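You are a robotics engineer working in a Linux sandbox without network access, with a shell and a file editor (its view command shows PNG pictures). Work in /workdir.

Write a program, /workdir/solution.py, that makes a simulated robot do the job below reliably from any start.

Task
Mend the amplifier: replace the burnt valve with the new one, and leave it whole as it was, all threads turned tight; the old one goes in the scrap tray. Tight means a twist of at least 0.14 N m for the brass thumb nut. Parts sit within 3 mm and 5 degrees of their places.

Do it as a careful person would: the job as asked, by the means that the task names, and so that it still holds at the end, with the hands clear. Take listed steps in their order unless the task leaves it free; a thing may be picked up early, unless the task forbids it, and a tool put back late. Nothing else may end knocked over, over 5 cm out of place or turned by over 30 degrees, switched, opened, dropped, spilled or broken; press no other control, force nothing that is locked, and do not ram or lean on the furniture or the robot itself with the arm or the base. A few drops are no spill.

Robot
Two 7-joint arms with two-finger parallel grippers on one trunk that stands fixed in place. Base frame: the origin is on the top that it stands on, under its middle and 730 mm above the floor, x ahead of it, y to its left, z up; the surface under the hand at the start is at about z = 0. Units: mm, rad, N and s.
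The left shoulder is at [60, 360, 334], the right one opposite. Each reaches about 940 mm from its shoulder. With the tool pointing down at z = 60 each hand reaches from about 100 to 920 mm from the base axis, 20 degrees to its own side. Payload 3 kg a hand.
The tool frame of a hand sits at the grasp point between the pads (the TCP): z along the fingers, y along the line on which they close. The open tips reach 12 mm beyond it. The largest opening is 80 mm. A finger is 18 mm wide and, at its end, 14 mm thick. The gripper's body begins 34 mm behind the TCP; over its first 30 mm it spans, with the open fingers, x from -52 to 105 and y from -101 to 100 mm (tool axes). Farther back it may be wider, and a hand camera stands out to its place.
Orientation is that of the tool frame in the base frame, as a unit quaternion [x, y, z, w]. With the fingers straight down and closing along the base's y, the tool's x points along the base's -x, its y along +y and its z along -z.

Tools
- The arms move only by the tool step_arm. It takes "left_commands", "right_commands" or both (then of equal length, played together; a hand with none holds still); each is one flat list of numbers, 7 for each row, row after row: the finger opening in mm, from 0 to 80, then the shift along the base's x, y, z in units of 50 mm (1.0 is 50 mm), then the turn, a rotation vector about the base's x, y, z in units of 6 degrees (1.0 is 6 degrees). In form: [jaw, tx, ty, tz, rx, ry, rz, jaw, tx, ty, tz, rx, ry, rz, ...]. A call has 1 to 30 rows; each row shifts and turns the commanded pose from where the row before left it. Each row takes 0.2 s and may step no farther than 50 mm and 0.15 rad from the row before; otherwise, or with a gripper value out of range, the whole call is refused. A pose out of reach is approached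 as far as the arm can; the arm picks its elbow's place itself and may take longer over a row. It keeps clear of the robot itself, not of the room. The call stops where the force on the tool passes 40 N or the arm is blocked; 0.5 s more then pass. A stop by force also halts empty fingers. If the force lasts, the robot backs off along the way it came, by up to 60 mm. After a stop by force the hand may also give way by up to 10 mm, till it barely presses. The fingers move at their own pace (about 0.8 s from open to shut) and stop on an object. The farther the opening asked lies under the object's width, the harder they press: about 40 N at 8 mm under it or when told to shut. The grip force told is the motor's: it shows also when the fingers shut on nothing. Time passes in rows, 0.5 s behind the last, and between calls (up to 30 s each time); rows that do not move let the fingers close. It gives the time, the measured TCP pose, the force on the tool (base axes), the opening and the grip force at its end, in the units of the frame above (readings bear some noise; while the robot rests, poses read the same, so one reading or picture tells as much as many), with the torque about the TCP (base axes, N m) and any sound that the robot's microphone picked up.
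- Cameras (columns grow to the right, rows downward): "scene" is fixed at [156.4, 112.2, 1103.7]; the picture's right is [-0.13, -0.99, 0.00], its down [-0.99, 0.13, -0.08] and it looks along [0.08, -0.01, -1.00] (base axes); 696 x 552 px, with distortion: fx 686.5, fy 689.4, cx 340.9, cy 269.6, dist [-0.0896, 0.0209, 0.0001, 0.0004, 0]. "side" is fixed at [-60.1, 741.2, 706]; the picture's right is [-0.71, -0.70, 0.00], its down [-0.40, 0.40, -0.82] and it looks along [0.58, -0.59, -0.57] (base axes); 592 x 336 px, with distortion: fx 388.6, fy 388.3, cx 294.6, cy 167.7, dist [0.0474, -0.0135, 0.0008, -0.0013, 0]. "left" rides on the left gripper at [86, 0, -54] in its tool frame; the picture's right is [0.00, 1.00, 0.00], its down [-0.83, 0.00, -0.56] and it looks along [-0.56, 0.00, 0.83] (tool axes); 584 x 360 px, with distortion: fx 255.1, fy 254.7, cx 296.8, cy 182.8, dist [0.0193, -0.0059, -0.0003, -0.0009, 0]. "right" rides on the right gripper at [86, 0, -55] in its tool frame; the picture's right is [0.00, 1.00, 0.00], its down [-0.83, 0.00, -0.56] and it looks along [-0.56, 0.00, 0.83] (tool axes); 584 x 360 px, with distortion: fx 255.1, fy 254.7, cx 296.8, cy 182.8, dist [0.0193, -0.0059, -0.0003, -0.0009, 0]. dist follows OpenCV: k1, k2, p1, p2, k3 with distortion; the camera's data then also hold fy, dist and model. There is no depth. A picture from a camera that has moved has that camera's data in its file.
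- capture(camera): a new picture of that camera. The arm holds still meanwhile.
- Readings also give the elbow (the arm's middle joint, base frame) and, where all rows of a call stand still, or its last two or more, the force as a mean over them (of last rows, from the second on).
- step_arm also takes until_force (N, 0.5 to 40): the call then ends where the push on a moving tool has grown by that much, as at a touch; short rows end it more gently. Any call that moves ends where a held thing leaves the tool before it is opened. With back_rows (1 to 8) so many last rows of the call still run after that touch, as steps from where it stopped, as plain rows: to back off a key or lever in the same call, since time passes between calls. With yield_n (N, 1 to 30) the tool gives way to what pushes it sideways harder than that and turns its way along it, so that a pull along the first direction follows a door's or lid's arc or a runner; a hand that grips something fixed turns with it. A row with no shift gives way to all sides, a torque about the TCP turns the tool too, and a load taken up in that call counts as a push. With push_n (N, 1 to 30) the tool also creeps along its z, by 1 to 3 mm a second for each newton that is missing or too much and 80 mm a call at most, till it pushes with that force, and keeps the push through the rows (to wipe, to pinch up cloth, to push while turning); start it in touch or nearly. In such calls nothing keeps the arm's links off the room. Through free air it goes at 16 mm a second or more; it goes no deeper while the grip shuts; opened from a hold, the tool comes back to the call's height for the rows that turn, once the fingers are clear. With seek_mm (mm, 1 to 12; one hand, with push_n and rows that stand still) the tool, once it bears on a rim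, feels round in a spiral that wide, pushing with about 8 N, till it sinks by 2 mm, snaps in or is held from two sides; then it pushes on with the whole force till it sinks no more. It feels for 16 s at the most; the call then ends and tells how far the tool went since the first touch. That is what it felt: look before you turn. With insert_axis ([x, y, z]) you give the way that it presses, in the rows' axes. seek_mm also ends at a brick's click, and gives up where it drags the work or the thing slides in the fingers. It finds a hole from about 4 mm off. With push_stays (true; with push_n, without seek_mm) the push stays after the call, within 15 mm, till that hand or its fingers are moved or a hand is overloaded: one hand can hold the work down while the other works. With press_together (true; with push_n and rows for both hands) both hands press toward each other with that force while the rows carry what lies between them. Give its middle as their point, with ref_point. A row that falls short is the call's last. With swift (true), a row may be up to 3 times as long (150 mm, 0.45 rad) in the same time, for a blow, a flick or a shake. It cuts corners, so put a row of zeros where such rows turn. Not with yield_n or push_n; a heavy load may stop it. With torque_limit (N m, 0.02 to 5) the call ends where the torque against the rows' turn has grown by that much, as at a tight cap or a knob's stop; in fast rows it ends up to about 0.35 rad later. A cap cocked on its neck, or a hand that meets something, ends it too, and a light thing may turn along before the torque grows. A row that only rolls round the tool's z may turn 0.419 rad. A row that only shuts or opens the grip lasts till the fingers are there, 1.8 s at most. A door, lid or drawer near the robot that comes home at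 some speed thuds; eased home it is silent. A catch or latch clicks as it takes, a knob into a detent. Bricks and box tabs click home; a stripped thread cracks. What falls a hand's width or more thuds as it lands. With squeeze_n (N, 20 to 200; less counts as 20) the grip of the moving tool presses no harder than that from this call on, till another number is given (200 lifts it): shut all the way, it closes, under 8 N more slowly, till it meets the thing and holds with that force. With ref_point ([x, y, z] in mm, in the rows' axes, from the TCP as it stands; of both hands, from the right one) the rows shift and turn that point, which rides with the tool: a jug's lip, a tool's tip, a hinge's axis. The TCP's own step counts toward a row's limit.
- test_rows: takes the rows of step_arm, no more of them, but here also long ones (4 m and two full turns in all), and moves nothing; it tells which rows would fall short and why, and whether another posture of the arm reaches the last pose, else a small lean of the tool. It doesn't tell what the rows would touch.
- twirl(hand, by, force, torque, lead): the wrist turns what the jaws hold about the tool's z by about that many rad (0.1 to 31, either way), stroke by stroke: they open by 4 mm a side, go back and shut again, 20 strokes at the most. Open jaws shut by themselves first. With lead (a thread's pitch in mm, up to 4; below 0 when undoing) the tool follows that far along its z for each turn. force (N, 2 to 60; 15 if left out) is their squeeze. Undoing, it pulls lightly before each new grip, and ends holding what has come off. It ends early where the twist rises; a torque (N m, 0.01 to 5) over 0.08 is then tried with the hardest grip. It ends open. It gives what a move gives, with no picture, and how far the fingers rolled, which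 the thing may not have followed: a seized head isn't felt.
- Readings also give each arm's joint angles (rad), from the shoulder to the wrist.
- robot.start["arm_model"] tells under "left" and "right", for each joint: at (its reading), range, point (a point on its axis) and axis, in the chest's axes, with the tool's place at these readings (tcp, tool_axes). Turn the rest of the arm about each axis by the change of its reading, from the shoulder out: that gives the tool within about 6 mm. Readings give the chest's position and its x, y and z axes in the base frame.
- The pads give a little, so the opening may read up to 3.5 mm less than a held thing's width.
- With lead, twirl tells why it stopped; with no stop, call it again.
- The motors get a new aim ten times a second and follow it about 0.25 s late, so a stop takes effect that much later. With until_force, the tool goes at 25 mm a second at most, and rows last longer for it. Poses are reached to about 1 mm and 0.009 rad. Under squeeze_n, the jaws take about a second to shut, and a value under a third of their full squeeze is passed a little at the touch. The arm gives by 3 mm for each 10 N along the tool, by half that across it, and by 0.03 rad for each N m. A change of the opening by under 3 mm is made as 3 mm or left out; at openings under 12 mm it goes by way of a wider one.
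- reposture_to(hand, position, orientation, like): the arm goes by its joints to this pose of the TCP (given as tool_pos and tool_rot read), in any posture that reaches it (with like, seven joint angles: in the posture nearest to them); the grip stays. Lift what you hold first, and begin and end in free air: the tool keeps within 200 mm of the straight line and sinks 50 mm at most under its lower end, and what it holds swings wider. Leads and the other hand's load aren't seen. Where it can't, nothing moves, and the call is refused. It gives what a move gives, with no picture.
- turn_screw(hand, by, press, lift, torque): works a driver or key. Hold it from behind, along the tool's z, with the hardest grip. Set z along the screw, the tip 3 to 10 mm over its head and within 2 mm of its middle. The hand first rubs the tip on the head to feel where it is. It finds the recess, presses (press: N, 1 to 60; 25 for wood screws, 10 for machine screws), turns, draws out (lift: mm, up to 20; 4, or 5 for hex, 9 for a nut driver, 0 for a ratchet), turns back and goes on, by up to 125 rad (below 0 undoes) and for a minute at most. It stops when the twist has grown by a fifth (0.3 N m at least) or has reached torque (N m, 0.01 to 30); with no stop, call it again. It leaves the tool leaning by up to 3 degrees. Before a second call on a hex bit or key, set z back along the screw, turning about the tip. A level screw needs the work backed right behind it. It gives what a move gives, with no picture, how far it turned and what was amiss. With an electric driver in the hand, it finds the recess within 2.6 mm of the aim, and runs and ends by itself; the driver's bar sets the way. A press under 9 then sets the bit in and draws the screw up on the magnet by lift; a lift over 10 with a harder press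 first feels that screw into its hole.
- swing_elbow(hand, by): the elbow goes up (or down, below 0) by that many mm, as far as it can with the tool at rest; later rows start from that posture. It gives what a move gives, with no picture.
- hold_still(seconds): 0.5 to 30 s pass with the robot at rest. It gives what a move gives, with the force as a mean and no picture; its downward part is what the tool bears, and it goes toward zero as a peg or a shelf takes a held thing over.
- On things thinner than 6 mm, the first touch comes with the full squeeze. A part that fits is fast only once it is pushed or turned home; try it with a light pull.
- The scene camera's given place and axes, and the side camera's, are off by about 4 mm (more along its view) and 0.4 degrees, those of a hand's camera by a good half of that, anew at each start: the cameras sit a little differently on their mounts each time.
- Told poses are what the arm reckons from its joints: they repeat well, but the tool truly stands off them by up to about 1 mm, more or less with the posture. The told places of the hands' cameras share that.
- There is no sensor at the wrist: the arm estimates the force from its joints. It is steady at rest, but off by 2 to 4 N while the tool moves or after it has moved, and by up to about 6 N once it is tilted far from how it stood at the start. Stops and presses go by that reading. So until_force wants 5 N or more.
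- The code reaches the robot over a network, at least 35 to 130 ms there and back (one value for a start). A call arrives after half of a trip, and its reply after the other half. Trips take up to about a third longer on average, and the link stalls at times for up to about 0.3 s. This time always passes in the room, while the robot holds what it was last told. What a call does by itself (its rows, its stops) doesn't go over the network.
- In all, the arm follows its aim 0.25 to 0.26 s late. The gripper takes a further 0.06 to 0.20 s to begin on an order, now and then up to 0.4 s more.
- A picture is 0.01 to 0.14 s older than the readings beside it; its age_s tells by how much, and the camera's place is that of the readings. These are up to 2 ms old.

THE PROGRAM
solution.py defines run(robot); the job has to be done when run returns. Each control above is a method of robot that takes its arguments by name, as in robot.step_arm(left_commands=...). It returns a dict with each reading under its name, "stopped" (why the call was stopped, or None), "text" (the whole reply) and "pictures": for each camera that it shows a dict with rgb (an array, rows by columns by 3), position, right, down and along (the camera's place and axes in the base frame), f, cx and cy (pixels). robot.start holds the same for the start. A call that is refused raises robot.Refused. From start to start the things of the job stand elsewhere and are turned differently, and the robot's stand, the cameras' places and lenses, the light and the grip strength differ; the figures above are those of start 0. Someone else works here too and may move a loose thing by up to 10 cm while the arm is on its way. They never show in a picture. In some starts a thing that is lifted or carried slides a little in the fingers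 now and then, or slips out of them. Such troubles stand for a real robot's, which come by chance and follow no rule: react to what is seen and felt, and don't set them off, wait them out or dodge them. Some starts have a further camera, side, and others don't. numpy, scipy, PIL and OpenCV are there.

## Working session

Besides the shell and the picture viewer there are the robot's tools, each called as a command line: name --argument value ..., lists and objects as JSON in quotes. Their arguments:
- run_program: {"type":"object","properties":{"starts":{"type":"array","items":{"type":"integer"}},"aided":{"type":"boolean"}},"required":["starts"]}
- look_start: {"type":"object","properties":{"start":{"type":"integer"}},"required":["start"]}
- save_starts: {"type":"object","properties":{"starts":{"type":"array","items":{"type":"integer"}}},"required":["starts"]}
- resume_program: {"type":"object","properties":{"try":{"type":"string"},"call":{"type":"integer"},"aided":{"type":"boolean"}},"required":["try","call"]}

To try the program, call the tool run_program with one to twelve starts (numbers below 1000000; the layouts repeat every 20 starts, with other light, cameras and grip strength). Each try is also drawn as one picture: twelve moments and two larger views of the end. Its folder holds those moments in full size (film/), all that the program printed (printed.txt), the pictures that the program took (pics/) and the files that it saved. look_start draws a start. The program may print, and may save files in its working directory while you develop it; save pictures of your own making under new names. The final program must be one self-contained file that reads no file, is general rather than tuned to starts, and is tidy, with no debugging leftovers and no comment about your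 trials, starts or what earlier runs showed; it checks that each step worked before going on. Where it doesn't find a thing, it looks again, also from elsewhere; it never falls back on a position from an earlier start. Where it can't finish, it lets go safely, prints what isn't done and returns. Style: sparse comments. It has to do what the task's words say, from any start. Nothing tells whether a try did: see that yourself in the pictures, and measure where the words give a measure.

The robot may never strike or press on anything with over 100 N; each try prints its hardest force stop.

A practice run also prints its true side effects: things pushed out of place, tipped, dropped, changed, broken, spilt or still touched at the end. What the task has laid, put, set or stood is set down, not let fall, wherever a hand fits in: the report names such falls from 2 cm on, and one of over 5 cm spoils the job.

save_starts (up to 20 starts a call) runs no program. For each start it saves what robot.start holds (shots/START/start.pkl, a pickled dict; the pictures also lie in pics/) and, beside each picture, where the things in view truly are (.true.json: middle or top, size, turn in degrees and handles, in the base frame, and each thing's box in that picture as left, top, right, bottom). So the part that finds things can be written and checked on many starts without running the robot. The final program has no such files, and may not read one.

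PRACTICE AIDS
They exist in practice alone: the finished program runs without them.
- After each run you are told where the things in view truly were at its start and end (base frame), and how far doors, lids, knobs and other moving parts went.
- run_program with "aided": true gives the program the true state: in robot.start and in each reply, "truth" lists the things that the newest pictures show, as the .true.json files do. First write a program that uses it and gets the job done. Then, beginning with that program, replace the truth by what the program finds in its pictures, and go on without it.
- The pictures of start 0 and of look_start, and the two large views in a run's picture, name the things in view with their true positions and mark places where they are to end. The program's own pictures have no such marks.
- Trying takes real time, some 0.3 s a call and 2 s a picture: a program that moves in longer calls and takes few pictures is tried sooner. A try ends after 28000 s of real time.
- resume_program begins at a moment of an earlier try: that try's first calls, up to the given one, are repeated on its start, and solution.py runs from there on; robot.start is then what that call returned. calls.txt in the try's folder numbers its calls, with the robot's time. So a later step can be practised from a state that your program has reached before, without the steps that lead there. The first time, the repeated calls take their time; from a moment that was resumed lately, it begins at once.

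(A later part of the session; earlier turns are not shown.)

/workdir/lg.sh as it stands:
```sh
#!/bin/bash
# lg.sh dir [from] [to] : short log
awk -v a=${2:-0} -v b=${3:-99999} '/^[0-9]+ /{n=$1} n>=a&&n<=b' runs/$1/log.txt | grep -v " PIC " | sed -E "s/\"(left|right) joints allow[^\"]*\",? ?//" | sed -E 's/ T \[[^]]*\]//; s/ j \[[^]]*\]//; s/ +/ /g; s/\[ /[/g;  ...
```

```bash
cd /workdir && W=170 ./lg.sh 046_start25 316 430 | grep -v "look_down/travel\|unwind" ; ls runs/046_start25/*.pkl | tr '\n' ' '
```

```text
316 464.7 r put_on_shield/stand_shield_up/approach {'until_force': 9} at [304.3 -111.3 64.8] F [0. -2.1 1.2] op 54.3 0.0 
317 466.1 r stand_shield_up/take/grip {'squeeze_n': 30} at [304.4 -111.3 64.8] F [-0.2 -1.9 1.4] op 39.4 26.8 
318 468.2 r attempt/put_on_shield/stand_shield_up at [304.3 -111.5 170.6] F [1.1 -1.3 -2.5] op 39.4 26.9 
319 471.7 r stand_shield_up/set_rod_down/fly at [576.2 -280.6 70.9] F [-1.3 1. 0.7] op 39.0 25.7 
320 472.4 r stand_shield_up/set_rod_down/fly at [576.3 -281.4 59.3] F [-0.4 -0.6 1.6] op 39.0 25.6 
321 473.2 r set_rod_down/g/touch at [576.2 -281.2 59.5] F [-0.4 -0.6 1.7] op 39.0 25.3 
322 475.0 r set_rod_down/g/touch {'until_force': 5.5} at [575.9 -280.6 38.7] F [-0.8 -0.1 1.9] op 39.0 25.0 ['stop 6 : the force on the tool changed by as much as was ask
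323 475.7 r set_rod_down/g/touch at [576. -280.6 38.7] F [-1.2 -0.1 3.8] op 39.0 25.4 
324 476.5 r set_rod_down/g/touch at [575.9 -280.6 38.7] F [-0.6 -0.2 1.7] op 39.0 25.5 
 = touch 38.7 <- []
325 477.6 r stand_shield_up/set_rod_down/open at [575.9 -280.6 38.7] F [-0.7 -0.3 1.1] op 56.1 0.0 
326 478.8 r put_on_shield/stand_shield_up/set_rod_down at [575.7 -281. 98.1] F [-1.4 -1.3 -0.9] op 56.1 0.0 
 TRUTH [('valve shield', [572.0, -267.0, 30.0], -2.0, 90)]
 = find_can [568.25 -254. 44.12 117. 55.25] <- []
 = find_can [568.62 -248.38 42.25 133.5 62.75] <- []
350 507.5 r plan_carry/park/fly at [380. -520.8 439.7] F [0.5 2.2 0.9] op 80.0 0.0 
 = reaches True <- []
 = plan_carry (<<run_path>.Arm object at 0x7f8f328465d0>, (0, 60, 17, 5, 0), <<run_path>.Rod object at 0x7f8f31add130>) <- []
352 511.2 r stand_shield_up/travel/fly at [472. -382. 352.1] F [-1.1 -0.8 -1.1] op 54.1 0.1 
353 513.6 r stand_shield_up/travel/fly at [563.8 -243.1 265.5] F [-1.9 -1.3 2.6] op 54.1 0.0 
354 515.0 r stand_shield_up/travel/fly at [563.9 -243.4 112.3] F [0.6 -1. 1.] op 54.1 0.0 
355 517.5 r put_on_shield/stand_shield_up/approach {'until_force': 9} at [563.7 -243.5 63.2] F [-0.4 -0.6 -0.1] op 54.1 0.1 
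356 519.9 r stand_shield_up/take/grip {'squeeze_n': 30} at [563.7 -243.5 63.2] F [-0.4 -0.5 -0.2] op 0.0 20.7 
!!! TROUBLE ('the fingers missed the shield',) ['attempt', 'put_on_shield', 'stand_shield_up', 'check']
357 521.2 r attempt/recover/open at [563.7 -243.5 63.2] F [-0.4 -0.5 -0.1] op 32.0 0.0 
358 522.2 r attempt/recover at [563.2 -243.2 122.8] F [-0.6 -0.6 -0.6] op 32.0 0.2 
 TRUTH [('valve shield', [570.0, -266.0, 30.0], -2.0, 90)]
 = find_can [568.25 -267.25 38.75 96.25 25.] <- []
 = find_can [567.88 -265.38 38. 266.75 5.5] <- []
383 559.0 r plan_carry/park/fly at [380.7 -519.4 440.] F [-0.8 0.7 -0.5] op 79.8 0.0 
 = reaches True <- []
 = plan_carry (<<run_path>.Arm object at 0x7f8f328465d0>, (0, 45, 17, 5, 0), <<run_path>.Rod object at 0x7f8f31aec290>) <- []
385 563.8 r stand_shield_up/travel/fly at [567.3 -285.1 266.7] F [-1. 0. 0.6] op 53.8 0.2 
386 566.0 r stand_shield_up/travel/fly at [566.7 -285.1 93.6] F [0.4 1.3 1.3] op 53.8 0.1 
387 568.5 r put_on_shield/stand_shield_up/approach {'until_force': 9} at [566.7 -285. 44.3] F [0. 1.3 2.4] op 53.8 0.1 
388 569.9 r stand_shield_up/take/grip {'squeeze_n': 30} at [566.3 -285.2 44.1] F [-0.1 0.1 1.4] op 38.9 27.6 
389 572.2 r attempt/put_on_shield/stand_shield_up at [566.1 -285. 171.] F [-1.8 0.2 -0.9] op 38.9 27.4 
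390 575.6 r stand_shield_up/set_rod_down/fly at [556.4 -248.7 132.1] F [0.2 -1.2 1.1] op 38.9 27.1 
391 579.0 r stand_shield_up/set_rod_down/fly at [548.1 -212.8 93.] F [1.4 0.4 1.4] op 38.9 27.5 
392 579.8 r set_rod_down/g/touch at [548.1 -212.9 93.] F [1.5 0.4 1.7] op 38.9 26.6 
393 581.6 r set_rod_down/g/touch {'until_force': 5.5} at [548. -213.4 69.8] F [0.7 -0.6 2.1] op 38.9 26.9 ['stop 6 : the force on the tool changed by as much as was asked
 = touch 69.8 <- []
394 582.6 r stand_shield_up/set_rod_down/open at [548.8 -212.5 69.9] F [-0.7 0.3 -1.1] op 55.9 0.1 
395 583.5 r put_on_shield/stand_shield_up/set_rod_down at [547.8 -212.9 130.] F [0.2 1.1 1.2] op 55.9 0.0 
 TRUTH [('valve shield', [547.0, -204.0, 48.0], -179.0, 0)]
 = find_can [547.25 -204.62 51. 9.75 93.75] <- []
 = find_can [547.25 -204.25 49.88 9. 94.5] <- []
 = fit_chassis [353.27 74.16 0.09] <- ['[353.49 74.07 0.08]']
413 608.0 r take_shield/travel/fly at [548.1 -204.7 265.9] F [-1. 0.7 -1.5] op 60.0 0.1 
414 608.9 r take_shield/travel/fly at [547.5 -203.5 196.1] F [0.4 -0.4 0.6] op 60.0 0.0 
 = find_shield [545.6 -205.66 86.] <- ['[547.25 -204.25 86.]']
416 610.0 r take_shield/travel/fly at [547.1 -203.5 126.1] F [0.7 -0.8 -0.8] op 60.0 0.1 
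 = find_shield [545.45 -205.91 86.] <- ['[547.25 -204.25 86.]']
418 610.8 r put_on_shield/take_shield/fly at [547.6 -204. 106.1] F [-1.2 -1.4 1.3] op 60.0 0.0 
419 612.8 r put_on_shield/take_shield/approach {'until_force': 9} at [547.7 -204.2 72.4] F [0.2 1.1 1.5] op 60.0 0.1 
420 614.4 r take_shield/take/grip {'squeeze_n': 30} at [547.6 -204.2 72.4] F [0.1 1. 1.6] op 39.4 26.6 
421 616.1 r put_on_shield/travel/fly at [547.6 -203.7 235.5] F [0.6 1.6 -1.9] op 39.4 27.8 
422 619.3 r put_on_shield/travel/fly at [353.6 129.7 235.1] F [0.5 -3. -0.9] op 39.4 27.7 
423 620.1 r put_on_shield/travel/fly at [353.6 130.2 220.3] F [0.4 -1. 1.4] op 39.4 27.1 
424 624.9 r put_on_shield/g/touch {'until_force': 5.5} at [352.5 130.6 122.6] F [-1.4 -0.9 0.9] op 39.4 28.1 ['heard: snap', 'stop 21 : the force on the tool changed by a
 = touch 122.6 <- []
425 626.3 r attempt/put_on_shield/press_home {'push_n': 10} at [352.5 130.6 122.6] F [-3.8 -1.6 9.2] op 39.4 27.2 
426 627.9 r attempt/put_on_shield/open at [352.5 130.6 122.5] F [1.7 0.2 1.8] op 56.4 0.2 
427 628.9 r attempt/put_on_shield at [353.6 130.5 169.2] F [0.9 -1.8 -1.7] op 56.4 0.1 
430 634.8 r park/fly at [380.3 -520.2 439.1] F [1.7 -0.2 -1.1] op 80.0 0.0 
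runs/046_start25/p0282_r_look_down.pkl runs/046_start25/p0285_r_take_shield.pkl runs/046_start25/p0287_r_take_shield.pkl runs/046_start25/p0292_r_look_down.pkl runs/046_start25/p0294_r_look_down.pkl runs/046_start25/p0297_r_look_down.pkl runs/046_start25/p0301_r_look_down.pkl runs/046_start25/p0305_r_look_down.pkl runs/046_start25/p0309_r_look_down.pkl runs/046_start25/p0329_r_look_down.pkl runs/046_start25/p0331_r_look_down.pkl runs/046_start25/p0334_r_look_down.pkl runs/046_start25/p0338_r_look_down.pkl runs/046_start25/p0342_r_look_down.pkl runs/046_start25/p0346_r_look_down.pkl runs/046_start25/p0362_r_look_down.pkl runs/046_start25/p0364_r_look_down.pkl runs/046_start25/p0367_r_look_down.pkl runs/046_start25/p0371_r_look_down.pkl runs/046_start25/p0375_r_look_down.pkl runs/046_start25/p0379_r_look_down.pkl runs/046_start25/p0400_r_look_down.pkl runs/046_start25/p0402_r_look_down.pkl runs/046_start25/p0405_r_look_down.pkl runs/046_start25/p0409_r_look_down.pkl runs/046_start25/p0412_r_look_down.pkl runs/046_start25/p0415_r_take_shield.pkl runs/046_start25/p0417_r_take_shield.pkl runs/046_start25/state07.pkl 
```

```bash
cd /workdir && ls && wc -l src/* && cat build.sh res.sh && cat src/a_base.py src/a_const.py src/b_view.py
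```

```text
__pycache__
body.py
build.sh
dbg.py
dev.py
ed.py
geo.py
kin.py
last.sh
lg.sh
lib0.py
mc.py
mont.py
moved.py
pics
plan.py
res.sh
runs
shots
side.py
slides.py
solution.py
src
src_044
srch.py
start0
t.py
t_can.py
t_pl.py
v
   72 src/a_base.py
   21 src/a_const.py
  119 src/b_view.py
  240 src/c_find.py
   57 src/d_plan.py
  206 src/e_arm.py
  654 src/f_job.py
 1369 total
#!/bin/bash
# build.sh exp | dev | final
cd /workdir
case $1 in
 exp) cat src/[a-e]_*.py dbg.py body.py > solution.py;;
 dev) cat src/[a-z]_*.py dbg.py > solution.py; [ -n "$2" ] && cat $2 >> solution.py;;
 final) cat src/[a-z]_*.py > solution.py;;
esac
python -m py_compile solution.py && wc -l solution.py
#!/bin/bash
# res.sh run_dir step [last] [extra.py] : build a program that resumes at this step
cd /workdir
echo "_resume('/workdir/runs/$1/state$(printf %02d $2).pkl', $2, ${3:-99})" > /tmp/res.py
[ -n "$4" ] && cat $4 >> /tmp/res.py
./build.sh dev /tmp/res.py
grep "^STATE $2 " runs/$1/log.txt
"""Replaces the burnt valve of the amplifier. Lengths in mm, angles in degrees."""
import contextlib
import itertools
import re

import cv2
import numpy as np
from scipy import ndimage
from scipy.optimize import least_squares
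from scipy.spatial.transform import Rotation

X, Y, Z = np.eye(3)
DOWN = np.diag([-1.0, 1.0, -1.0])


class Trouble(Exception):
    """A step went wrong and may be tried again."""


def turn(axis, angle):
    return Rotation.from_rotvec(np.radians(angle) * axis).as_matrix()


def rz(angle):
    return turn(Z, angle)


def ry(angle):
    return turn(Y, angle)


def pointing(yaw, lean=0):
    """Tool axes: fingers down, the hand leaning toward the bearing yaw."""
    return rz(yaw) @ ry(lean) @ DOWN


def wrap(angle):
    return (angle + 180) % 360 - 180


def at(p, z):
    return np.array([p[0], p[1], z], float)


def unit(v):
    return v / np.linalg.norm(v, axis=-1, keepdims=True)


def apart(a, b):
    return float(np.hypot(a[0] - b[0], a[1] - b[1]))


def bearing(v):
    return float(np.degrees(np.arctan2(v[1], v[0])))


def place(pose, points):
    """Points of a thing that stands at pose = (x, y, yaw), in the base frame."""
    return np.asarray(points, float) @ rz(pose[2]).T + at(pose, 0)


def need(thing, what):
    if thing is None:
        raise Trouble(f"{what} wasn't found")
    return thing


def check(good, fault):
    if not good:
        raise Trouble(fault)


FINGER_PARTS = ([(-2, 13), (16, 13), (16, -12), (-2, -12)], [(-2, -8), (17, -8), (34, -36), (-2, -36)])
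CAMERA, CAMERA_LEAN = np.array([86, 0, -54.5]), 34
CELL = 2.0
CLEAR_Z, CARRY_Z = 266.0, 235.0

# Boxes are (x0, x1, y0, y1) in a thing's own axes. The amplifier's start under the middle of its cage.
MAT_Z, MAT_WARM = 10.0, -0.1
CHASSIS, CHASSIS_Z = (-38.6, 117.4, -145, 145), 60.0
FITTINGS = [((44, 112, -45, 126), 122), ((68, 102, -113, -79), 113), ((-20, 20, -74, 20), 140), ((-53, -37, -135, -20), 50)]
CAGE_BODY, CAGE_FOOT, HANDLE = ((-28, 28, -90, 90), 154), (-28, 28, -138, 138), (-7, 7, -36, 36)
STUD_Y, NUT_TOP, NUT_WIDTH, SOCKET_Y = 124.0, 77.0, 21.0, 56.0
TIGHT = 0.22
TRAY, TRAY_Z = (-50, 50, -65, 65), 38.0
BLOCK, BLOCK_Z = (-22, 22, -22, 22), 26.0
VALVE_Z, BASE_RADIUS = 25.0, 16.0
SHIELD, WALL = (-20, 20, -20, 20), (0, 1000, -2000, 2000)

# Heights of the TCP, with the part standing on the mat or the chassis.
CAGE_GRIP, SHIELD_GRIP, NUT_GRIP, VALVE_GRIP = 111.0, 62.0, 17.5, 53.0


class View:
    """A picture of a hand camera, with the pose and opening of that hand."""

    def __init__(self, picture, tcp, axes, opening, offset, balance):
        self.rgb = (picture["rgb"] * balance).astype(np.float32)
        self.tcp, self.tool, self.opening = tcp, axes, opening
        self.eye = np.array(picture["position"], float) + axes @ offset
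        self.axes = Rotation.from_matrix([picture[k] for k in ("right", "down", "along")]).as_matrix()
        self.focal = np.array([picture["f"], picture.get("fy", picture["f"])])
        self.centre = np.array([picture["cx"], picture["cy"]])
        self.dist = np.array(picture.get("dist", np.zeros(5)), float)
        r, g, b = np.moveaxis(cv2.GaussianBlur(self.rgb, (0, 0), 0.8), 2, 0) + 6
        self.grey = (r + g + b) / 3
        self.light = np.log(self.grey)
        self.warm = (r - b) / (r + b)
        self.red = (r - g) / (r + g)
        self.free = np.pad(np.ones(np.array(self.grey.shape) - 2, np.float32), 1)
        for side in (1, -1):
            for part in FINGER_PARTS:
                self.hide([(x, side * (opening / 2 + y), z) for x in (-11, 11) for y, z in part])

    def hide(self, corners):
        """Leaves out what lies behind these corners, given in tool axes."""
        cv2.fillConvexPoly(self.free, cv2.convexHull(self.project(self.from_tool(corners)).astype(np.int32)), 0)
        return self

    def from_tool(self, points):
        return np.asarray(points, float) @ self.tool.T + self.tcp

    def project(self, points):
        p = (np.asarray(points, float) - self.eye) @ self.axes.T
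        xy = np.clip(p[..., :2] / np.maximum(p[..., 2:], 1), -2, 2)
        x, y, (k1, k2, p1, p2, k3) = xy[..., 0], xy[..., 1], self.dist
        r = x * x + y * y
        bend = 1 + r * (k1 + r * (k2 + r * k3))
        u = x * bend + 2 * p1 * x * y + p2 * (r + 2 * x * x)
        v = y * bend + 2 * p2 * x * y + p1 * (r + 2 * y * y)
        return np.stack([u, v], -1) * self.focal + self.centre

    @staticmethod
    def pixels(image, uv):
        return ndimage.map_coordinates(image, [uv[..., 1], uv[..., 0]], order=1)

    def sample(self, image, points):
        """Values of the image at these points; nan where they are out of sight."""
        uv = self.project(points)
        return np.where(self.pixels(self.free, uv) > 0.99, self.pixels(image, uv), np.nan)


def segment(a, b, step=3.0):
    """Pairs of near points along an edge that is brighter on its left, as the camera sees it."""
    a, b = np.array(a, float), np.array(b, float)
    count = max(2, int(np.linalg.norm(b - a) / step))
    points = a + (b - a) * (np.arange(count)[:, None] + 0.5) / count
    return np.stack([points, points + 0.2 * unit(b - a)], 1)


def rectangle(x0, x1, y0, y1, z, step=3.0, corner=0.0):
    c = corner
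    return np.concatenate([segment((x0 + c, y0, z), (x1 - c, y0, z), step), segment((x1, y0 + c, z), (x1, y1 - c, z), step),
                           segment((x1 - c, y1, z), (x0 + c, y1, z), step), segment((x0, y1 - c, z), (x0, y0 + c, z), step)])


def ring(radius, z, count=48):
    a = np.linspace(0, 2 * np.pi, count, endpoint=False)[:, None] + [0, 0.01]
    return np.stack([radius * np.cos(a), radius * np.sin(a), z + 0 * a], -1)


def fit_edges(view, image, outline, guess, reaches, contrast, spread=None, masked=True):
    """Fits outline(x) to the edges of the image. Returns x and the share of it that lies on an edge."""
    x = guess = np.array(guess, float)
    pull = np.zeros(len(x)) if spread is None else 1 / np.array(spread, float)
    for reach in reaches:
        uv = view.project(outline(x))
        normal = unit(uv[:, 1] - uv[:, 0])[:, ::-1] * [1, -1]
        steps = np.arange(-reach - 1, reach + 1.01, 0.5)
        line = uv[:, :1] + steps[:, None] * normal[:, None]
        profile = view.pixels(image, line)
        slope = profile[:, 4:] - profile[:, :-4]
        best = np.argmax(slope[:, 1:-1] * (1 - 0.4 * (steps[3:-3] / reach) ** 2), 1) + 1
        a, b, c = (slope[np.arange(len(best)), best + k] for k in (-1, 0, 1))
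        shift = steps[best + 2] + 0.25 * np.clip((a - c) / np.minimum(a - 2 * b + c, -1e-6), -2, 2)
        seen = view.pixels(view.free if masked else np.ones_like(image), line).min(1) > 0.99
        good = seen & (b > contrast)
        if good.sum() < 2 * len(x) + 2:
            return x, 0.0
        found, normal = (uv[:, 0] + shift[:, None] * normal)[good], normal[good]

        def misfit(x):
            return ((view.project(outline(x)[good, 0]) - found) * normal).sum(1)

        x = least_squares(lambda d: np.r_[misfit(x + d), (x + d - guess) * pull], 0 * x,
                          loss="cauchy", f_scale=max(0.5, reach / 4), max_nfev=25).x + x
    return x, float((np.abs(misfit(x)) < 1).sum() / max(seen.sum(), 0.4 * len(seen)))


def camera_offset(view):
    """How far the camera truly sits off its told place (tool axes), from the borders of the finger pads."""
    a, b = view.opening / 2 + 9.4, view.opening / 2 + 8.0
    borders = np.concatenate([segment((9.2, a, 6), (9.2, a, -4), 0.7), segment((7, b, -5.6), (-4, b, -5.6), 0.7),
                              segment((9.2, -a, -4), (9.2, -a, 6), 0.7), segment((-4, -b, -5.6), (7, -b, -5.6), 0.7)])
    span = np.arange(-9.0, 9.1)
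    trials = np.stack(np.meshgrid(span, span, span), -1).reshape(-1, 1, 3)
    points = borders[::3, 0]
    outward = 0.9 * np.sign(points[:, 1:2]) * Y
    finger, pad = (view.pixels(view.light, view.project(view.from_tool(points + s * outward - trials))) for s in (1, -1))
    guess = trials[np.argmax(np.minimum(finger - pad, 0.6).mean(1)), 0]
    return fit_edges(view, view.grey, lambda d: view.from_tool(borders - d), guess, (3, 2), 4, masked=False)


def white_balance(view):
    """Gains that make the white fingers grey."""
    spots = [(9.2, side * (view.opening / 2 + y), z) for side in (1, -1) for y in (10.8, 11.6) for z in range(-3, 6)]
    uv = view.project(view.from_tool(spots))
    colours = np.stack([view.pixels(view.rgb[..., k], uv) for k in range(3)], -1)
    colour = colours[np.argsort(colours.max(1))[:len(colours) // 2]].mean(0)
    return colour.mean() / colour
```

```bash
cd /workdir && cat src/c_find.py
```

```text
def grid(x, y, z=0.0):
    return np.stack(np.meshgrid(x, y, z, indexing="ij"), -1)[:, :, 0]


def beyond(pose, box, points):
    """How far the points lie outside the box (x0, x1, y0, y1) of a thing at this pose."""
    x, y, _ = np.moveaxis((points - at(pose, 0)) @ rz(pose[2]), -1, 0)
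    return np.max([box[0] - x, x - box[1], box[2] - y, y - box[3]], 0)


def climb(score, x, steps, rounds=5):
    moves = np.stack(np.meshgrid(*[np.arange(-2, 3)] * len(x)), -1).reshape(-1, len(x)) * steps
    for k in range(rounds):
        trials = x + moves / 2 ** k
        scores = score(trials)
        x = trials[np.argmax(scores)]
    return x, float(scores.max())


class Ground:
    """The bench from above, put together from several views."""

    points = grid(np.arange(100, 760, CELL), np.arange(-600, 800, CELL))

    def __init__(self, views):
        self.views = views
        warm = self.warmth(MAT_Z)
        self.mat = ndimage.binary_opening((warm < MAT_WARM).any(0))
        self.thing = np.isfinite(warm).any(0) & ~self.mat
        self.on_mat = np.zeros(self.mat.shape, np.uint8)
        wide = cv2.findNonZero(ndimage.binary_opening(self.mat, iterations=5).astype(np.uint8))
        if wide is not None:
            cv2.fillConvexPoly(self.on_mat, cv2.convexHull(wide), 1)
        self.on_mat = self.on_mat > 0

    def warmth(self, z):
        return np.array([view.sample(view.warm, self.points + z * Z) for view in self.views])

    def coloured(self, low, high, z):
        """1 where the views show such a warmth at height z, -1 where they show another, 0 out of sight."""
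        warm = self.warmth(z)
        return np.isfinite(warm).any(0) * np.where(((warm < low) | (warm > high)).any(0), -1.0, 1.0)

    def match(self, evidence, box, yaws, least, band=12):
        """The pose at which the evidence is high inside the box and low around it, or None."""
        span = np.arange(0, np.abs(box).max() * 1.5 + band, CELL)
        span = np.r_[-span[:0:-1], span]
        best, pose = least, None
        for yaw in yaws:
            out = beyond((0, 0, yaw), box, grid(span, span))
            inner, outer = out < 0, (out > 0) & (out < band)
            fit = cv2.filter2D(evidence, -1, inner / inner.sum() - outer / outer.sum(), borderType=cv2.BORDER_CONSTANT) / 2
            if fit.max() > best:
                best, pose = fit.max(), at(self.points.reshape(-1, 3)[fit.argmax()], yaw)
        return pose

    def fitting(self, bare, box, yaw, margin):
        span = np.arange(0, np.abs(box).max() * 1.5 + margin, CELL)
        span = np.r_[-span[:0:-1], span]
        outline = (beyond((0, 0, yaw), box, grid(span, span)) < margin).astype(np.uint8)
        return cv2.erode(bare.astype(np.uint8), outline, borderValue=0) > 0

    def covers(self, points):
        cells = np.clip(((points - self.points[0, 0])[:, :2] / CELL).astype(int), 0, np.array(self.mat.shape) - 1)
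        return self.on_mat[cells[:, 0], cells[:, 1]].all()

    def far_edge(self):
        return self.points[self.on_mat, 0].max()

    def leaflet(self, amp):
        """The leaflet that leans behind the amplifier, as a stair of (pose, box, top)."""
        behind = ndimage.binary_opening(self.thing & self.on_mat & (self.points[..., 0] > amp[0] + 140), iterations=12)
        if not behind.any():
            return []
        x, y, _ = self.points[behind].T
        x0, foot = x.min(), y[x < x.min() + 50]
        y0, y1 = foot.min(), foot.max()
        return [((0, 0, 0), (x0 + x, x0 + 250, y0, y1), MAT_Z + 1.4 * (x + 20)) for x in range(0, 200, 20)]

    def amplifier(self):
        return self.match(self.thing * 1.0 - self.mat, (-51, 127, -147, 147), range(-45, 46, 3), 0.6)

    def tray(self):
        return self.match(self.coloured(0.35, 1, TRAY_Z), TRAY, range(-90, 90, 6), 0.45)

    def block(self):
        return self.match(self.coloured(0.14, 0.4, BLOCK_Z), BLOCK, range(-45, 45, 9), 0.45, band=8)


def fit_chassis(view, pose, caged):
    """The amplifier's pose from the edges of its chassis as seen from above it, or None."""
    edges = rectangle(*CHASSIS, CHASSIS_Z, step=2, corner=7)
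    top = place(pose, edges[:, :1])
    rays = top + np.linspace(0, 110, 23)[:, None] * (view.eye - top) / (view.eye[2] - CHASSIS_Z)
    hidden = [(beyond(pose, box, rays) < 5) & (rays[..., 2] < z + 3) for box, z in FITTINGS + [CAGE_BODY] * caged]
    edges = edges[~np.any(hidden, (0, 2))]
    pose, share = fit_edges(view, view.grey, lambda x: place(x, edges), pose, (9, 5, 2.5, 2), 10, spread=(8, 8, 3))
    return pose if share > 0.5 else None


def find_disc(view, image, near, radius, reach, contrast):
    """The middle of a level disc at the height of near that stands out in the image, or None."""
    span = np.arange(-reach, reach + 0.1, radius / 6)
    centres = near + grid(span, span).reshape(-1, 1, 3)
    inner, outer = (view.sample(image, centres + ring(share * radius, 0, 16)[:, 0]) for share in (0.75, 1.35))
    score = np.nan_to_num(np.clip(inner - outer, -3 * contrast, 3 * contrast)).mean(1)
    guess = at(centres[np.argmax(score - 1e-4 * contrast * np.linalg.norm(centres[:, 0] - near, axis=1)), 0], radius)
    pixel = np.linalg.norm(near - view.eye) / view.focal[0]
    reaches = max(3, 0.35 * radius / pixel), 3, 2
    x, share = fit_edges(view, image, lambda x: ring(x[2], near[2]) + at(x, 0), guess, reaches, contrast)
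    return at(x, near[2]) if share > 0.5 and abs(x[2] / radius - 1) < 0.18 else None


def find_nut(view, near, reach):
    return find_disc(view, view.warm, near, 11.0, reach, 0.05)


def find_valve(view, near, reach, avoid=None):
    """The pose of the new valve as it lies on the mat; its yaw points from the pins to the glass."""
    red = np.clip((view.red - 0.11) / 0.12, 0, 1)
    metal = np.clip(1.4 - np.abs(view.warm - 0.05) / 0.14, 0, 1)
    around = np.radians([-70, -40, 0, 40, 70])
    parts = [(red, 1, [(t, 15 * np.sin(a), 15 * np.cos(a)) for t in (-26.5, -23, -19, -15, -11.5) for a in around]),
             (red, -0.5, [(t, s, 0) for t in (-26, -19, -12) for s in (-17.5, 17.5)]),
             (red, -0.5, [(-8, 14 * np.sin(a), 14 * np.cos(a)) for a in around[1:4]]),
             (metal, 0.8, [(t, 0, 0) for t in (4, 10, 16, 22)] + [(t, s, 0) for t in (26, 30) for s in (-8, 0, 8)]),
             (metal, -0.6, [(t, s, 0) for t in (8, 16, 22, 26, 30) for s in (-13.5, 13.5)])]

    def score(poses):
        angle = np.radians(poses[:, 2])
        along = np.stack([np.cos(angle), np.sin(angle), 0 * angle], 1)
        centre = poses * [1, 1, 0] + VALVE_Z * Z
        across = unit(np.cross(along, view.eye - centre))
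        frame = np.stack([along, across, np.cross(across, along)], 1)
        return sum(weight * np.nan_to_num(view.sample(image, centre[:, None] + np.array(spots) @ frame), nan=0.4).mean(1)
                   for image, weight, spots in parts)

    span = np.arange(-reach - 35, reach + 35, CELL)
    points = at(near, VALVE_Z) + grid(span, span)
    labels, count = ndimage.label(ndimage.binary_closing(view.sample(red, points) > 0.5, iterations=2))
    best, pose = 1.15, None
    for label in range(1, count + 1):
        blob = points[labels == label]
        if 200 < len(blob) * CELL ** 2 < 4000 and (avoid is None or beyond(avoid, TRAY, blob.mean(0)) > 0):
            bases = blob.mean(0) + grid(np.arange(-16, 17, 4), np.arange(-16, 17, 4)).reshape(-1, 3)
            trials = np.concatenate([(bases + 19 * rz(yaw)[:, 0]) * [1, 1, 0] + yaw * Z for yaw in range(0, 360, 10)])
            x, fit = climb(score, trials[np.argmax(score(trials))], (2, 2, 4), 4)
            if fit > best:
                best, pose = fit, x
    return pose


def find_cage(view):
    """The pose of the cage as it stands on the mat."""
    ground, (box, height) = Ground([view]), CAGE_BODY
    top = height - CHASSIS_Z + MAT_Z
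    pose = ground.match(ground.coloured(MAT_WARM, 0.15, top), box, range(-90, 90, 4), 0.5)
    if pose is None:
        return None
    sides = np.concatenate([segment((27, -80, top), (27, 80, top)), segment((-27, 80, top), (-27, -80, top))])
    pose, share = fit_edges(view, -np.abs(view.warm), lambda x: place(x, sides), pose, (12, 6, 3, 2), 0.05, spread=(20, 5, 10))
    handle = rectangle(-4.4, 4.4, -29, 34, top + 20, step=1.2, corner=1)
    along, _ = fit_edges(view, view.light, lambda y: place(pose, handle + y * Y), [0], (20, 8, 3), 0.15)
    return at(place(pose, along * Y), pose[2]) if share > 0.5 else None


def shows_tray(view, pose):
    """Whether the rim of the tray is still at this pose."""
    inner, outer = (view.sample(view.warm, place(pose, rectangle(*(np.add(TRAY, (-d, d, -d, d))), TRAY_Z)[:, 0])) for d in (-9, 22))
    return (inner > 0.33).sum() > 0.7 * np.isfinite(inner).sum() and (outer > 0.35).sum() < 0.15 * np.isfinite(outer).sum()


def find_shield(view, near, reach):
    return find_disc(view, 2 * np.abs(view.warm) - view.grey / 100, near, 7.8, reach, 0.15)


def find_can(views, points):
    """The shield as (x, y, z, yaw, rise) however it stands or lies, from its outline around one of these points."""
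    steels = [np.clip((0.2 - np.abs(view.warm - 0.03)) / 0.1, 0, 1)
              * np.clip((view.grey / np.median(view.grey[view.warm < MAT_WARM]) - 0.7) / 0.3, 0, 1) for view in views]

    def outline(gap):
        ends = [(38 * s, 19 * np.sin(a), 19 * s * np.cos(a), s * gap) for s in (1, -1) for a in np.radians([-45, -15, 15, 45])]
        return ends + [(t, s * (20 + gap), 0, 0) for t in (-30, -18, -6, 6, 18, 30) for s in (1, -1)]

    inner, outer = (np.concatenate([outline(gap) for gap in widths]) for widths in ((-1.5, -5, -14), (1.5, 5)))

    def score(poses):
        yaw, rise = np.radians(poses[:, 3:].T)
        along, total = np.stack([np.cos(yaw) * np.cos(rise), np.sin(yaw) * np.cos(rise), np.sin(rise)], 1), 0
        for view, steel in zip(views, steels):
            sight = unit(view.eye - poses[:, :3])
            across = unit(np.cross(along, sight))
            bulge = np.cross(along, across) * np.sign((along * sight).sum(1, keepdims=True))
            frame = np.stack([along, across, bulge, np.cross(sight, across)], 1)
            a, b = (np.nan_to_num(view.sample(steel, poses[:, None, :3] + spots @ frame), nan=0.5) for spots in (inner, outer))
            total = total + (a.mean(1) - b.mean(1)) / len(views)
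        return total

    points = points[np.all([view.sample(steel, points) > 0.5 for view, steel in zip(views, steels)], 0)]
    trials = np.array([(x, y, z, yaw, rise) for x, y, _ in points for yaw in range(0, 360, 20)
                       for z, rise in ((30, 0), (44, 25), (52, 50), (48, 90))])
    if not len(trials):
        return None
    pose, fit = climb(score, trials[np.argmax(score(trials))], (3, 3, 3, 6, 6), 4)
    return pose if fit > 0.5 else None


def find_hole(view, near):
    return find_disc(view, -view.light, near, 10.8, 14, 0.15)


def find_socket(view, near):
    return find_disc(view, -view.light, near, 16.5, 8, 0.15)


def find_stripe(view, foot):
    """The bearing of the white stripe on the base of an upright valve, whose lower rim is at foot."""
    facing = bearing(view.eye - foot)
    angles = facing + np.arange(-66, 67.0)
    out = np.stack([np.cos(np.radians(angles)), np.sin(np.radians(angles)), 0 * angles], 1)
    wall = view.sample(view.red, foot + BASE_RADIUS * out[:, None] + np.arange(3, 16.0)[:, None] * Z)
    reddest = np.sort(wall, 1)[:, -3]
    dip = np.minimum(reddest[:-28], reddest[28:]) - ndimage.uniform_filter1d(np.nan_to_num(reddest, nan=1), 5)[14:-14]
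    dip = np.nan_to_num(dip)
    best = np.argmax(dip)
    near = (np.abs(np.arange(len(dip)) - best) < 12) & (dip > dip[best] / 2)
    return np.average(angles[14:-14][near], weights=dip[near]) if dip[best] > 0.05 else None


def find_base(view, foot, *loose):
    """The middle of the lower rim of an upright valve's base. It may lie off foot sideways and in the loose directions."""
    rim, facing = ring(BASE_RADIUS, 0), rz(bearing(view.eye - foot))
    edges = np.concatenate([rim[rim[:, 0, 0] > 0], segment((-2, -BASE_RADIUS, 17), (-2, -BASE_RADIUS, 1), 1.5),
                            segment((-2, BASE_RADIUS, 1), (-2, BASE_RADIUS, 17), 1.5)]) @ facing.T
    ways, red = np.array([*loose, Y]) @ facing.T, np.clip(view.red, 0.14, 0.4)
    fits = [fit_edges(view, red, lambda x: edges + foot + x @ ways, shift * np.eye(len(ways))[0], (8, 5, 3, 2), 0.03)
            for shift in (0, -4, -9)]
    x, share = max(fits, key=lambda fit: fit[1])
    return foot + x @ ways if share > 0.35 else None
```

```bash
cd /workdir && cat src/d_plan.py src/e_arm.py
```

```text
def block_of(x, y, z, step=9.0):
    spans = [np.linspace(low, high, int(np.ceil((high - low) / step)) + 1) for low, high in (x, y, z)]
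    return np.stack(np.meshgrid(*spans), -1).reshape(-1, 3)


def hand_shape(jaw):
    """Points on the fingers, and on the rest of the hand and the wrist, in tool axes."""
    fingers = np.array([(x, side * (jaw / 2 + y), z) for x in (-9, 9) for side in (1, -1)
                        for y, z in ((0, 12), (14, 12), (0, 0), (16, 0), (18, -10), (25, -22), (33, -34))])
    rest = [block_of((-32, 32), (-101, 101), (-34, -34)), block_of((-32, 32), (-101, 101), (-100, -50), 18),
            block_of((-52, -52), (-48, 48), (-100, -45)), block_of((32, 105), (-16, 16), (-46, -46)),
            block_of((105, 105), (-16, 16), (-78, -46))]
    return fingers, np.concatenate(rest + [ring(62, z, 16)[:, 0] for z in range(-250, -100, 30)])


def gaps(solids, points):
    return np.min([np.maximum(beyond(pose, box, points), points[..., 2] - top) for pose, box, top in solids], 0)


def clearance(solids, points):
    return gaps(solids, points).min() if solids else np.inf


def hand_room(solids, p, axes, jaw):
    fingers, rest = (p + points @ axes.T for points in hand_shape(jaw))
    return min(clearance(solids, np.r_[fingers, rest]), fingers[:, 2].min() - MAT_Z + 3, rest[:, 2].min() - MAT_Z)


def cheapest(choices, cost, count):
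    costs = np.array([cost(choice) for choice in choices])
    return [(costs[k], choices[k]) for k in np.argsort(costs)[:count] if np.isfinite(costs[k])]


class Rod:
    """A round part: the middle of its axis, the bearing and the rise of its top end, and the opening that suits it."""

    def __init__(self, middle, yaw, rise, jaw):
        self.middle, self.frame, self.jaw = middle, rz(yaw) @ ry(-rise), jaw

    def grasp(self, flip, lean, along, depth, roll=0):
        axes = self.frame @ turn(X, roll) @ pointing(flip, lean)
        return self.middle + along * self.frame[:, 0] - depth * axes[:, 2], axes

    def fits_palm(self, p, axes):
        ends = np.concatenate([ring(self.jaw / 2 - 7, z, 12)[:, 0] for z in (-38, 38)])[:, ::-1]
        return ((self.middle + ends @ self.frame.T - p) @ axes[:, 2]).min() > -32


def lying_valve(pose):
    return Rod(at(pose, VALVE_Z), pose[2], 0, 44)


# Grasps of a rod: (flip, lean toward its top end, place along it, distance of the TCP from its axis, roll about it).
ROLLS = (0, 12, -12, 22, -22)
UPRIGHTING = (0, 45, 9.5, 5, 0)
RAISING = list(itertools.product((0,), (45, 60), (17, 24), (5, 9), ROLLS))
CARRYING = list(itertools.product((0, 180), (0, 20, -20, 38, -38), (8, 17, -18), (5, 9, 12.5), ROLLS))
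def between(start, poses, step, swing):
    """The way from start through these poses, cut into steps."""
    way, (p0, axes0) = [], start
    for p, axes in poses:
        spin = Rotation.from_matrix(axes @ axes0.T).as_rotvec()
        count = int(np.ceil(max(np.linalg.norm(p - p0) / step, np.degrees(np.linalg.norm(spin)) / swing, 1e-6)))
        way += [(p0 + (p - p0) * k / count, Rotation.from_rotvec(spin * k / count).as_matrix() @ axes0)
                for k in range(1, count + 1)]
        p0, axes0 = p, axes
    return way


class Arm:
    """One arm. aim and aim_axes are the pose that it was last told, held the width of what it carries."""

    def __init__(self, robot, side, readings):
        self.robot, self.side, self.readings = robot, side, readings
        self.shoulder = np.array([60, 360 if side == "left" else -360, 0])
        self.offset, self.balance = np.zeros(3), np.ones(3)
        self.jaw, self.held, self.snapped = 80.0, None, False
        self.sync()

    def read(self, name):
        return np.array(self.readings[f"{self.side}_{name}"], float)

    @property
    def tcp(self):
        return self.read("tool_pos")

    @property
    def axes(self):
        return Rotation.from_quat(self.read("tool_rot")).as_matrix()

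    @property
    def opening(self):
        return float(self.read("opening"))

    @property
    def pose(self):
        return self.aim, self.aim_axes

    def sync(self, share=1.0):
        if share == 1:
            self.aim, self.aim_axes = self.tcp, self.axes
        else:
            error = Rotation.from_matrix(self.axes @ self.aim_axes.T).as_rotvec()
            self.aim = self.aim + share * (self.tcp - self.aim)
            self.aim_axes = Rotation.from_rotvec(share * error).as_matrix() @ self.aim_axes

    def call(self, name, **arguments):
        try:
            reply = getattr(self.robot, name)(**arguments)
        except self.robot.Refused as refusal:
            raise Trouble(f"{name} was refused: {refusal}")
        self.readings.update(reply)
        return reply

    def view(self):
        picture = self.call("capture", camera=self.side)["pictures"][self.side]
        return View(picture, self.tcp, self.axes, self.opening, self.offset, self.balance)

    def rows(self, poses):
        rows, (p0, axes0) = [], self.pose
        for p, axes in poses:
            spin = Rotation.from_matrix(axes @ axes0.T).as_rotvec(degrees=True)
            rows += [self.jaw, *(p - p0) / 50, *spin / 6]
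            p0, axes0 = p, axes
        return {f"{self.side}_commands": [float(v) for v in rows]}

    def heading(self, p, axes):
        """The hand's yaw, counted the way that the wrist can turn."""
        outward = bearing(p - self.shoulder)
        return outward + wrap(bearing(axes[:, 1]) - 90 - outward)

    def route(self, start, end, height):
        """The corners of a way up to this height, across and down."""
        (p0, axes0), (p1, axes1) = start, end
        up, down = at(p0, max(p0[2], height)), at(p1, max(p1[2], height))
        yaws = self.heading(p0, axes0), self.heading(p1, axes1)
        halfway = [((up + down) / 2, pointing(np.mean(yaws)))] if np.ptp(yaws) > 120 else []
        return [(up, axes0)] * int(up[2] > p0[2] + 2) + halfway + [(down, axes1)] + [end] * int(down[2] > p1[2])

    def reaches(self, corners):
        try:
            return "every row is in reach" in self.robot.test_rows(**self.rows(between(self.pose, corners, 90, 45)))["text"]
        except self.robot.Refused:
            return False

    def follow(self, way, **options):
        """Runs the rows. Returns whether a stop that was asked for ended them."""
        for first in range(0, len(way), 30):
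            part = [self.pose] + way[first:first + 30]
            reply = self.call("step_arm", **self.rows(part[1:]), **options)
            self.aim, self.aim_axes = part[-1][0].copy(), part[-1][1]
            stop = reply["stopped"] or ""
            short = "out of reach" in reply["text"]
            for sound in re.findall("snap|pop", reply["text"].partition("heard:")[2].split("\n")[0]):
                self.snapped = sound == "snap"
            touched = "row's line" in stop
            if touched:
                row = min(int(stop.partition("row ")[2].split()[0].strip(":")), len(part) - 1)
                start, along = part[row - 1][0], part[row][0] - part[row - 1][0]
                self.aim = start + along * ((self.tcp - start) @ along) / max(along @ along, 1e-9)
                self.aim_axes = part[row][1] if np.allclose(part[row][1], part[row - 1][1], atol=0.01) else self.axes
            elif stop or short or "push_n" in options:
                self.sync()
            if self.held and ("left the tool" in stop or self.opening < self.held - 6):
                self.held = None
                raise Trouble("a part slipped out of the hand")
            check(not short, f"the {self.side} arm can't reach")
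            check(not stop or touched or "torque grew" in stop or "push_n" in options, f"the {self.side} arm was stopped")
            if stop:
                return True
        return False

    def move(self, p=None, axes=None, step=40.0, swing=7.5, **options):
        pose = (self.aim if p is None else np.array(p, float), self.aim_axes if axes is None else axes)
        return self.follow(between(self.pose, [pose], step, swing), **options)

    def shift(self, by, **options):
        return self.move(self.aim + by, **options)

    def rest(self, rows=1, **options):
        return self.follow([self.pose] * rows, **options)

    def fly(self, p, axes, step=40.0):
        """A move through free air, after which the readings tell how far the aim has drifted."""
        self.move(p, axes, step)
        self.sync(0.35)

    def travel(self, p, axes, jaw=None, height=CLEAR_Z):
        """Goes up to this height, sets the jaws there, and goes across and down."""
        step = 30 if self.held else 45
        if self.aim[2] < height - 2:
            self.fly(at(self.aim, height), self.aim_axes, step)
        if jaw and not self.held:
            self.jaw = float(jaw)
        for corner in self.route(self.pose, (np.array(p, float), axes), height):
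            self.fly(*corner, step)

    def look_down(self, eye, yaw=0, jaw=80):
        axes = pointing(yaw, CAMERA_LEAN)
        self.travel(eye - axes @ CAMERA, axes, jaw)
        return self.view()

    def approach(self, p, axes):
        check(not self.move(p, axes, step=8, until_force=9), "something was in the way of the fingers")

    def touch(self, z, above=24, below=6):
        """Goes down till the tool or its load bears, at about this height. Returns the height."""
        if self.aim[2] > z + above:
            self.move(at(self.aim, z + above), step=25)
        for _ in range(5):
            if not self.move(at(self.aim, z - below), step=5, until_force=5.5) or self.tcp[2] < z + 2:
                break
            height = self.tcp[2]
            self.shift(-1.5 * Z)
            if self.tcp[2] > height - 0.8:
                self.shift(1.5 * Z)
                break
        return self.tcp[2]

    def seek(self, force, width):
        self.rest(3, push_n=force, seek_mm=width, insert_axis=[0, 0, -1])
        return self.tcp[2]

    def press_home(self, force, entered):
        """Feels for the seat of the held part till the TCP is under the height entered, and pushes till it snaps in."""
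        self.rest(4, push_n=10)
        if not self.snapped and self.tcp[2] > entered:
            self.seek(10, 4)
        if not self.snapped and self.tcp[2] < entered:
            for share in (0.6, 0.8, 1):
                if not self.snapped:
                    self.rest(4, push_n=share * force)
            if not self.snapped:
                self.shift(-1.5 * Z)
        return self.snapped

    def open(self, jaw):
        self.held, self.jaw = None, float(jaw)
        self.rest()

    def grip(self, force):
        self.jaw = 0.0
        self.rest(squeeze_n=force)
        return self.opening

    def take(self, force, width):
        """Grips, and tells whether a thing of this width is between the fingers."""
        if abs(self.grip(force) - width) < 3:
            self.held, self.snapped = self.opening, False
        return self.held is not None

    def wound(self, limit):
        return abs(self.read("joint angles")[2]) > limit

    def unwind(self):
        """Goes to a roomy place and brings the elbow back over the arm's line there."""
        self.travel(at(self.shoulder + 420 * X, 400), DOWN, 80)
        if self.wound(0.2):
            self.call("reposture_to", hand=self.side, position=self.aim.tolist(), like=[0, -0.3, 0, 2.3, 0, 1.1, 0],
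                      orientation=Rotation.from_matrix(self.aim_axes).as_quat().tolist())
            self.sync()
```

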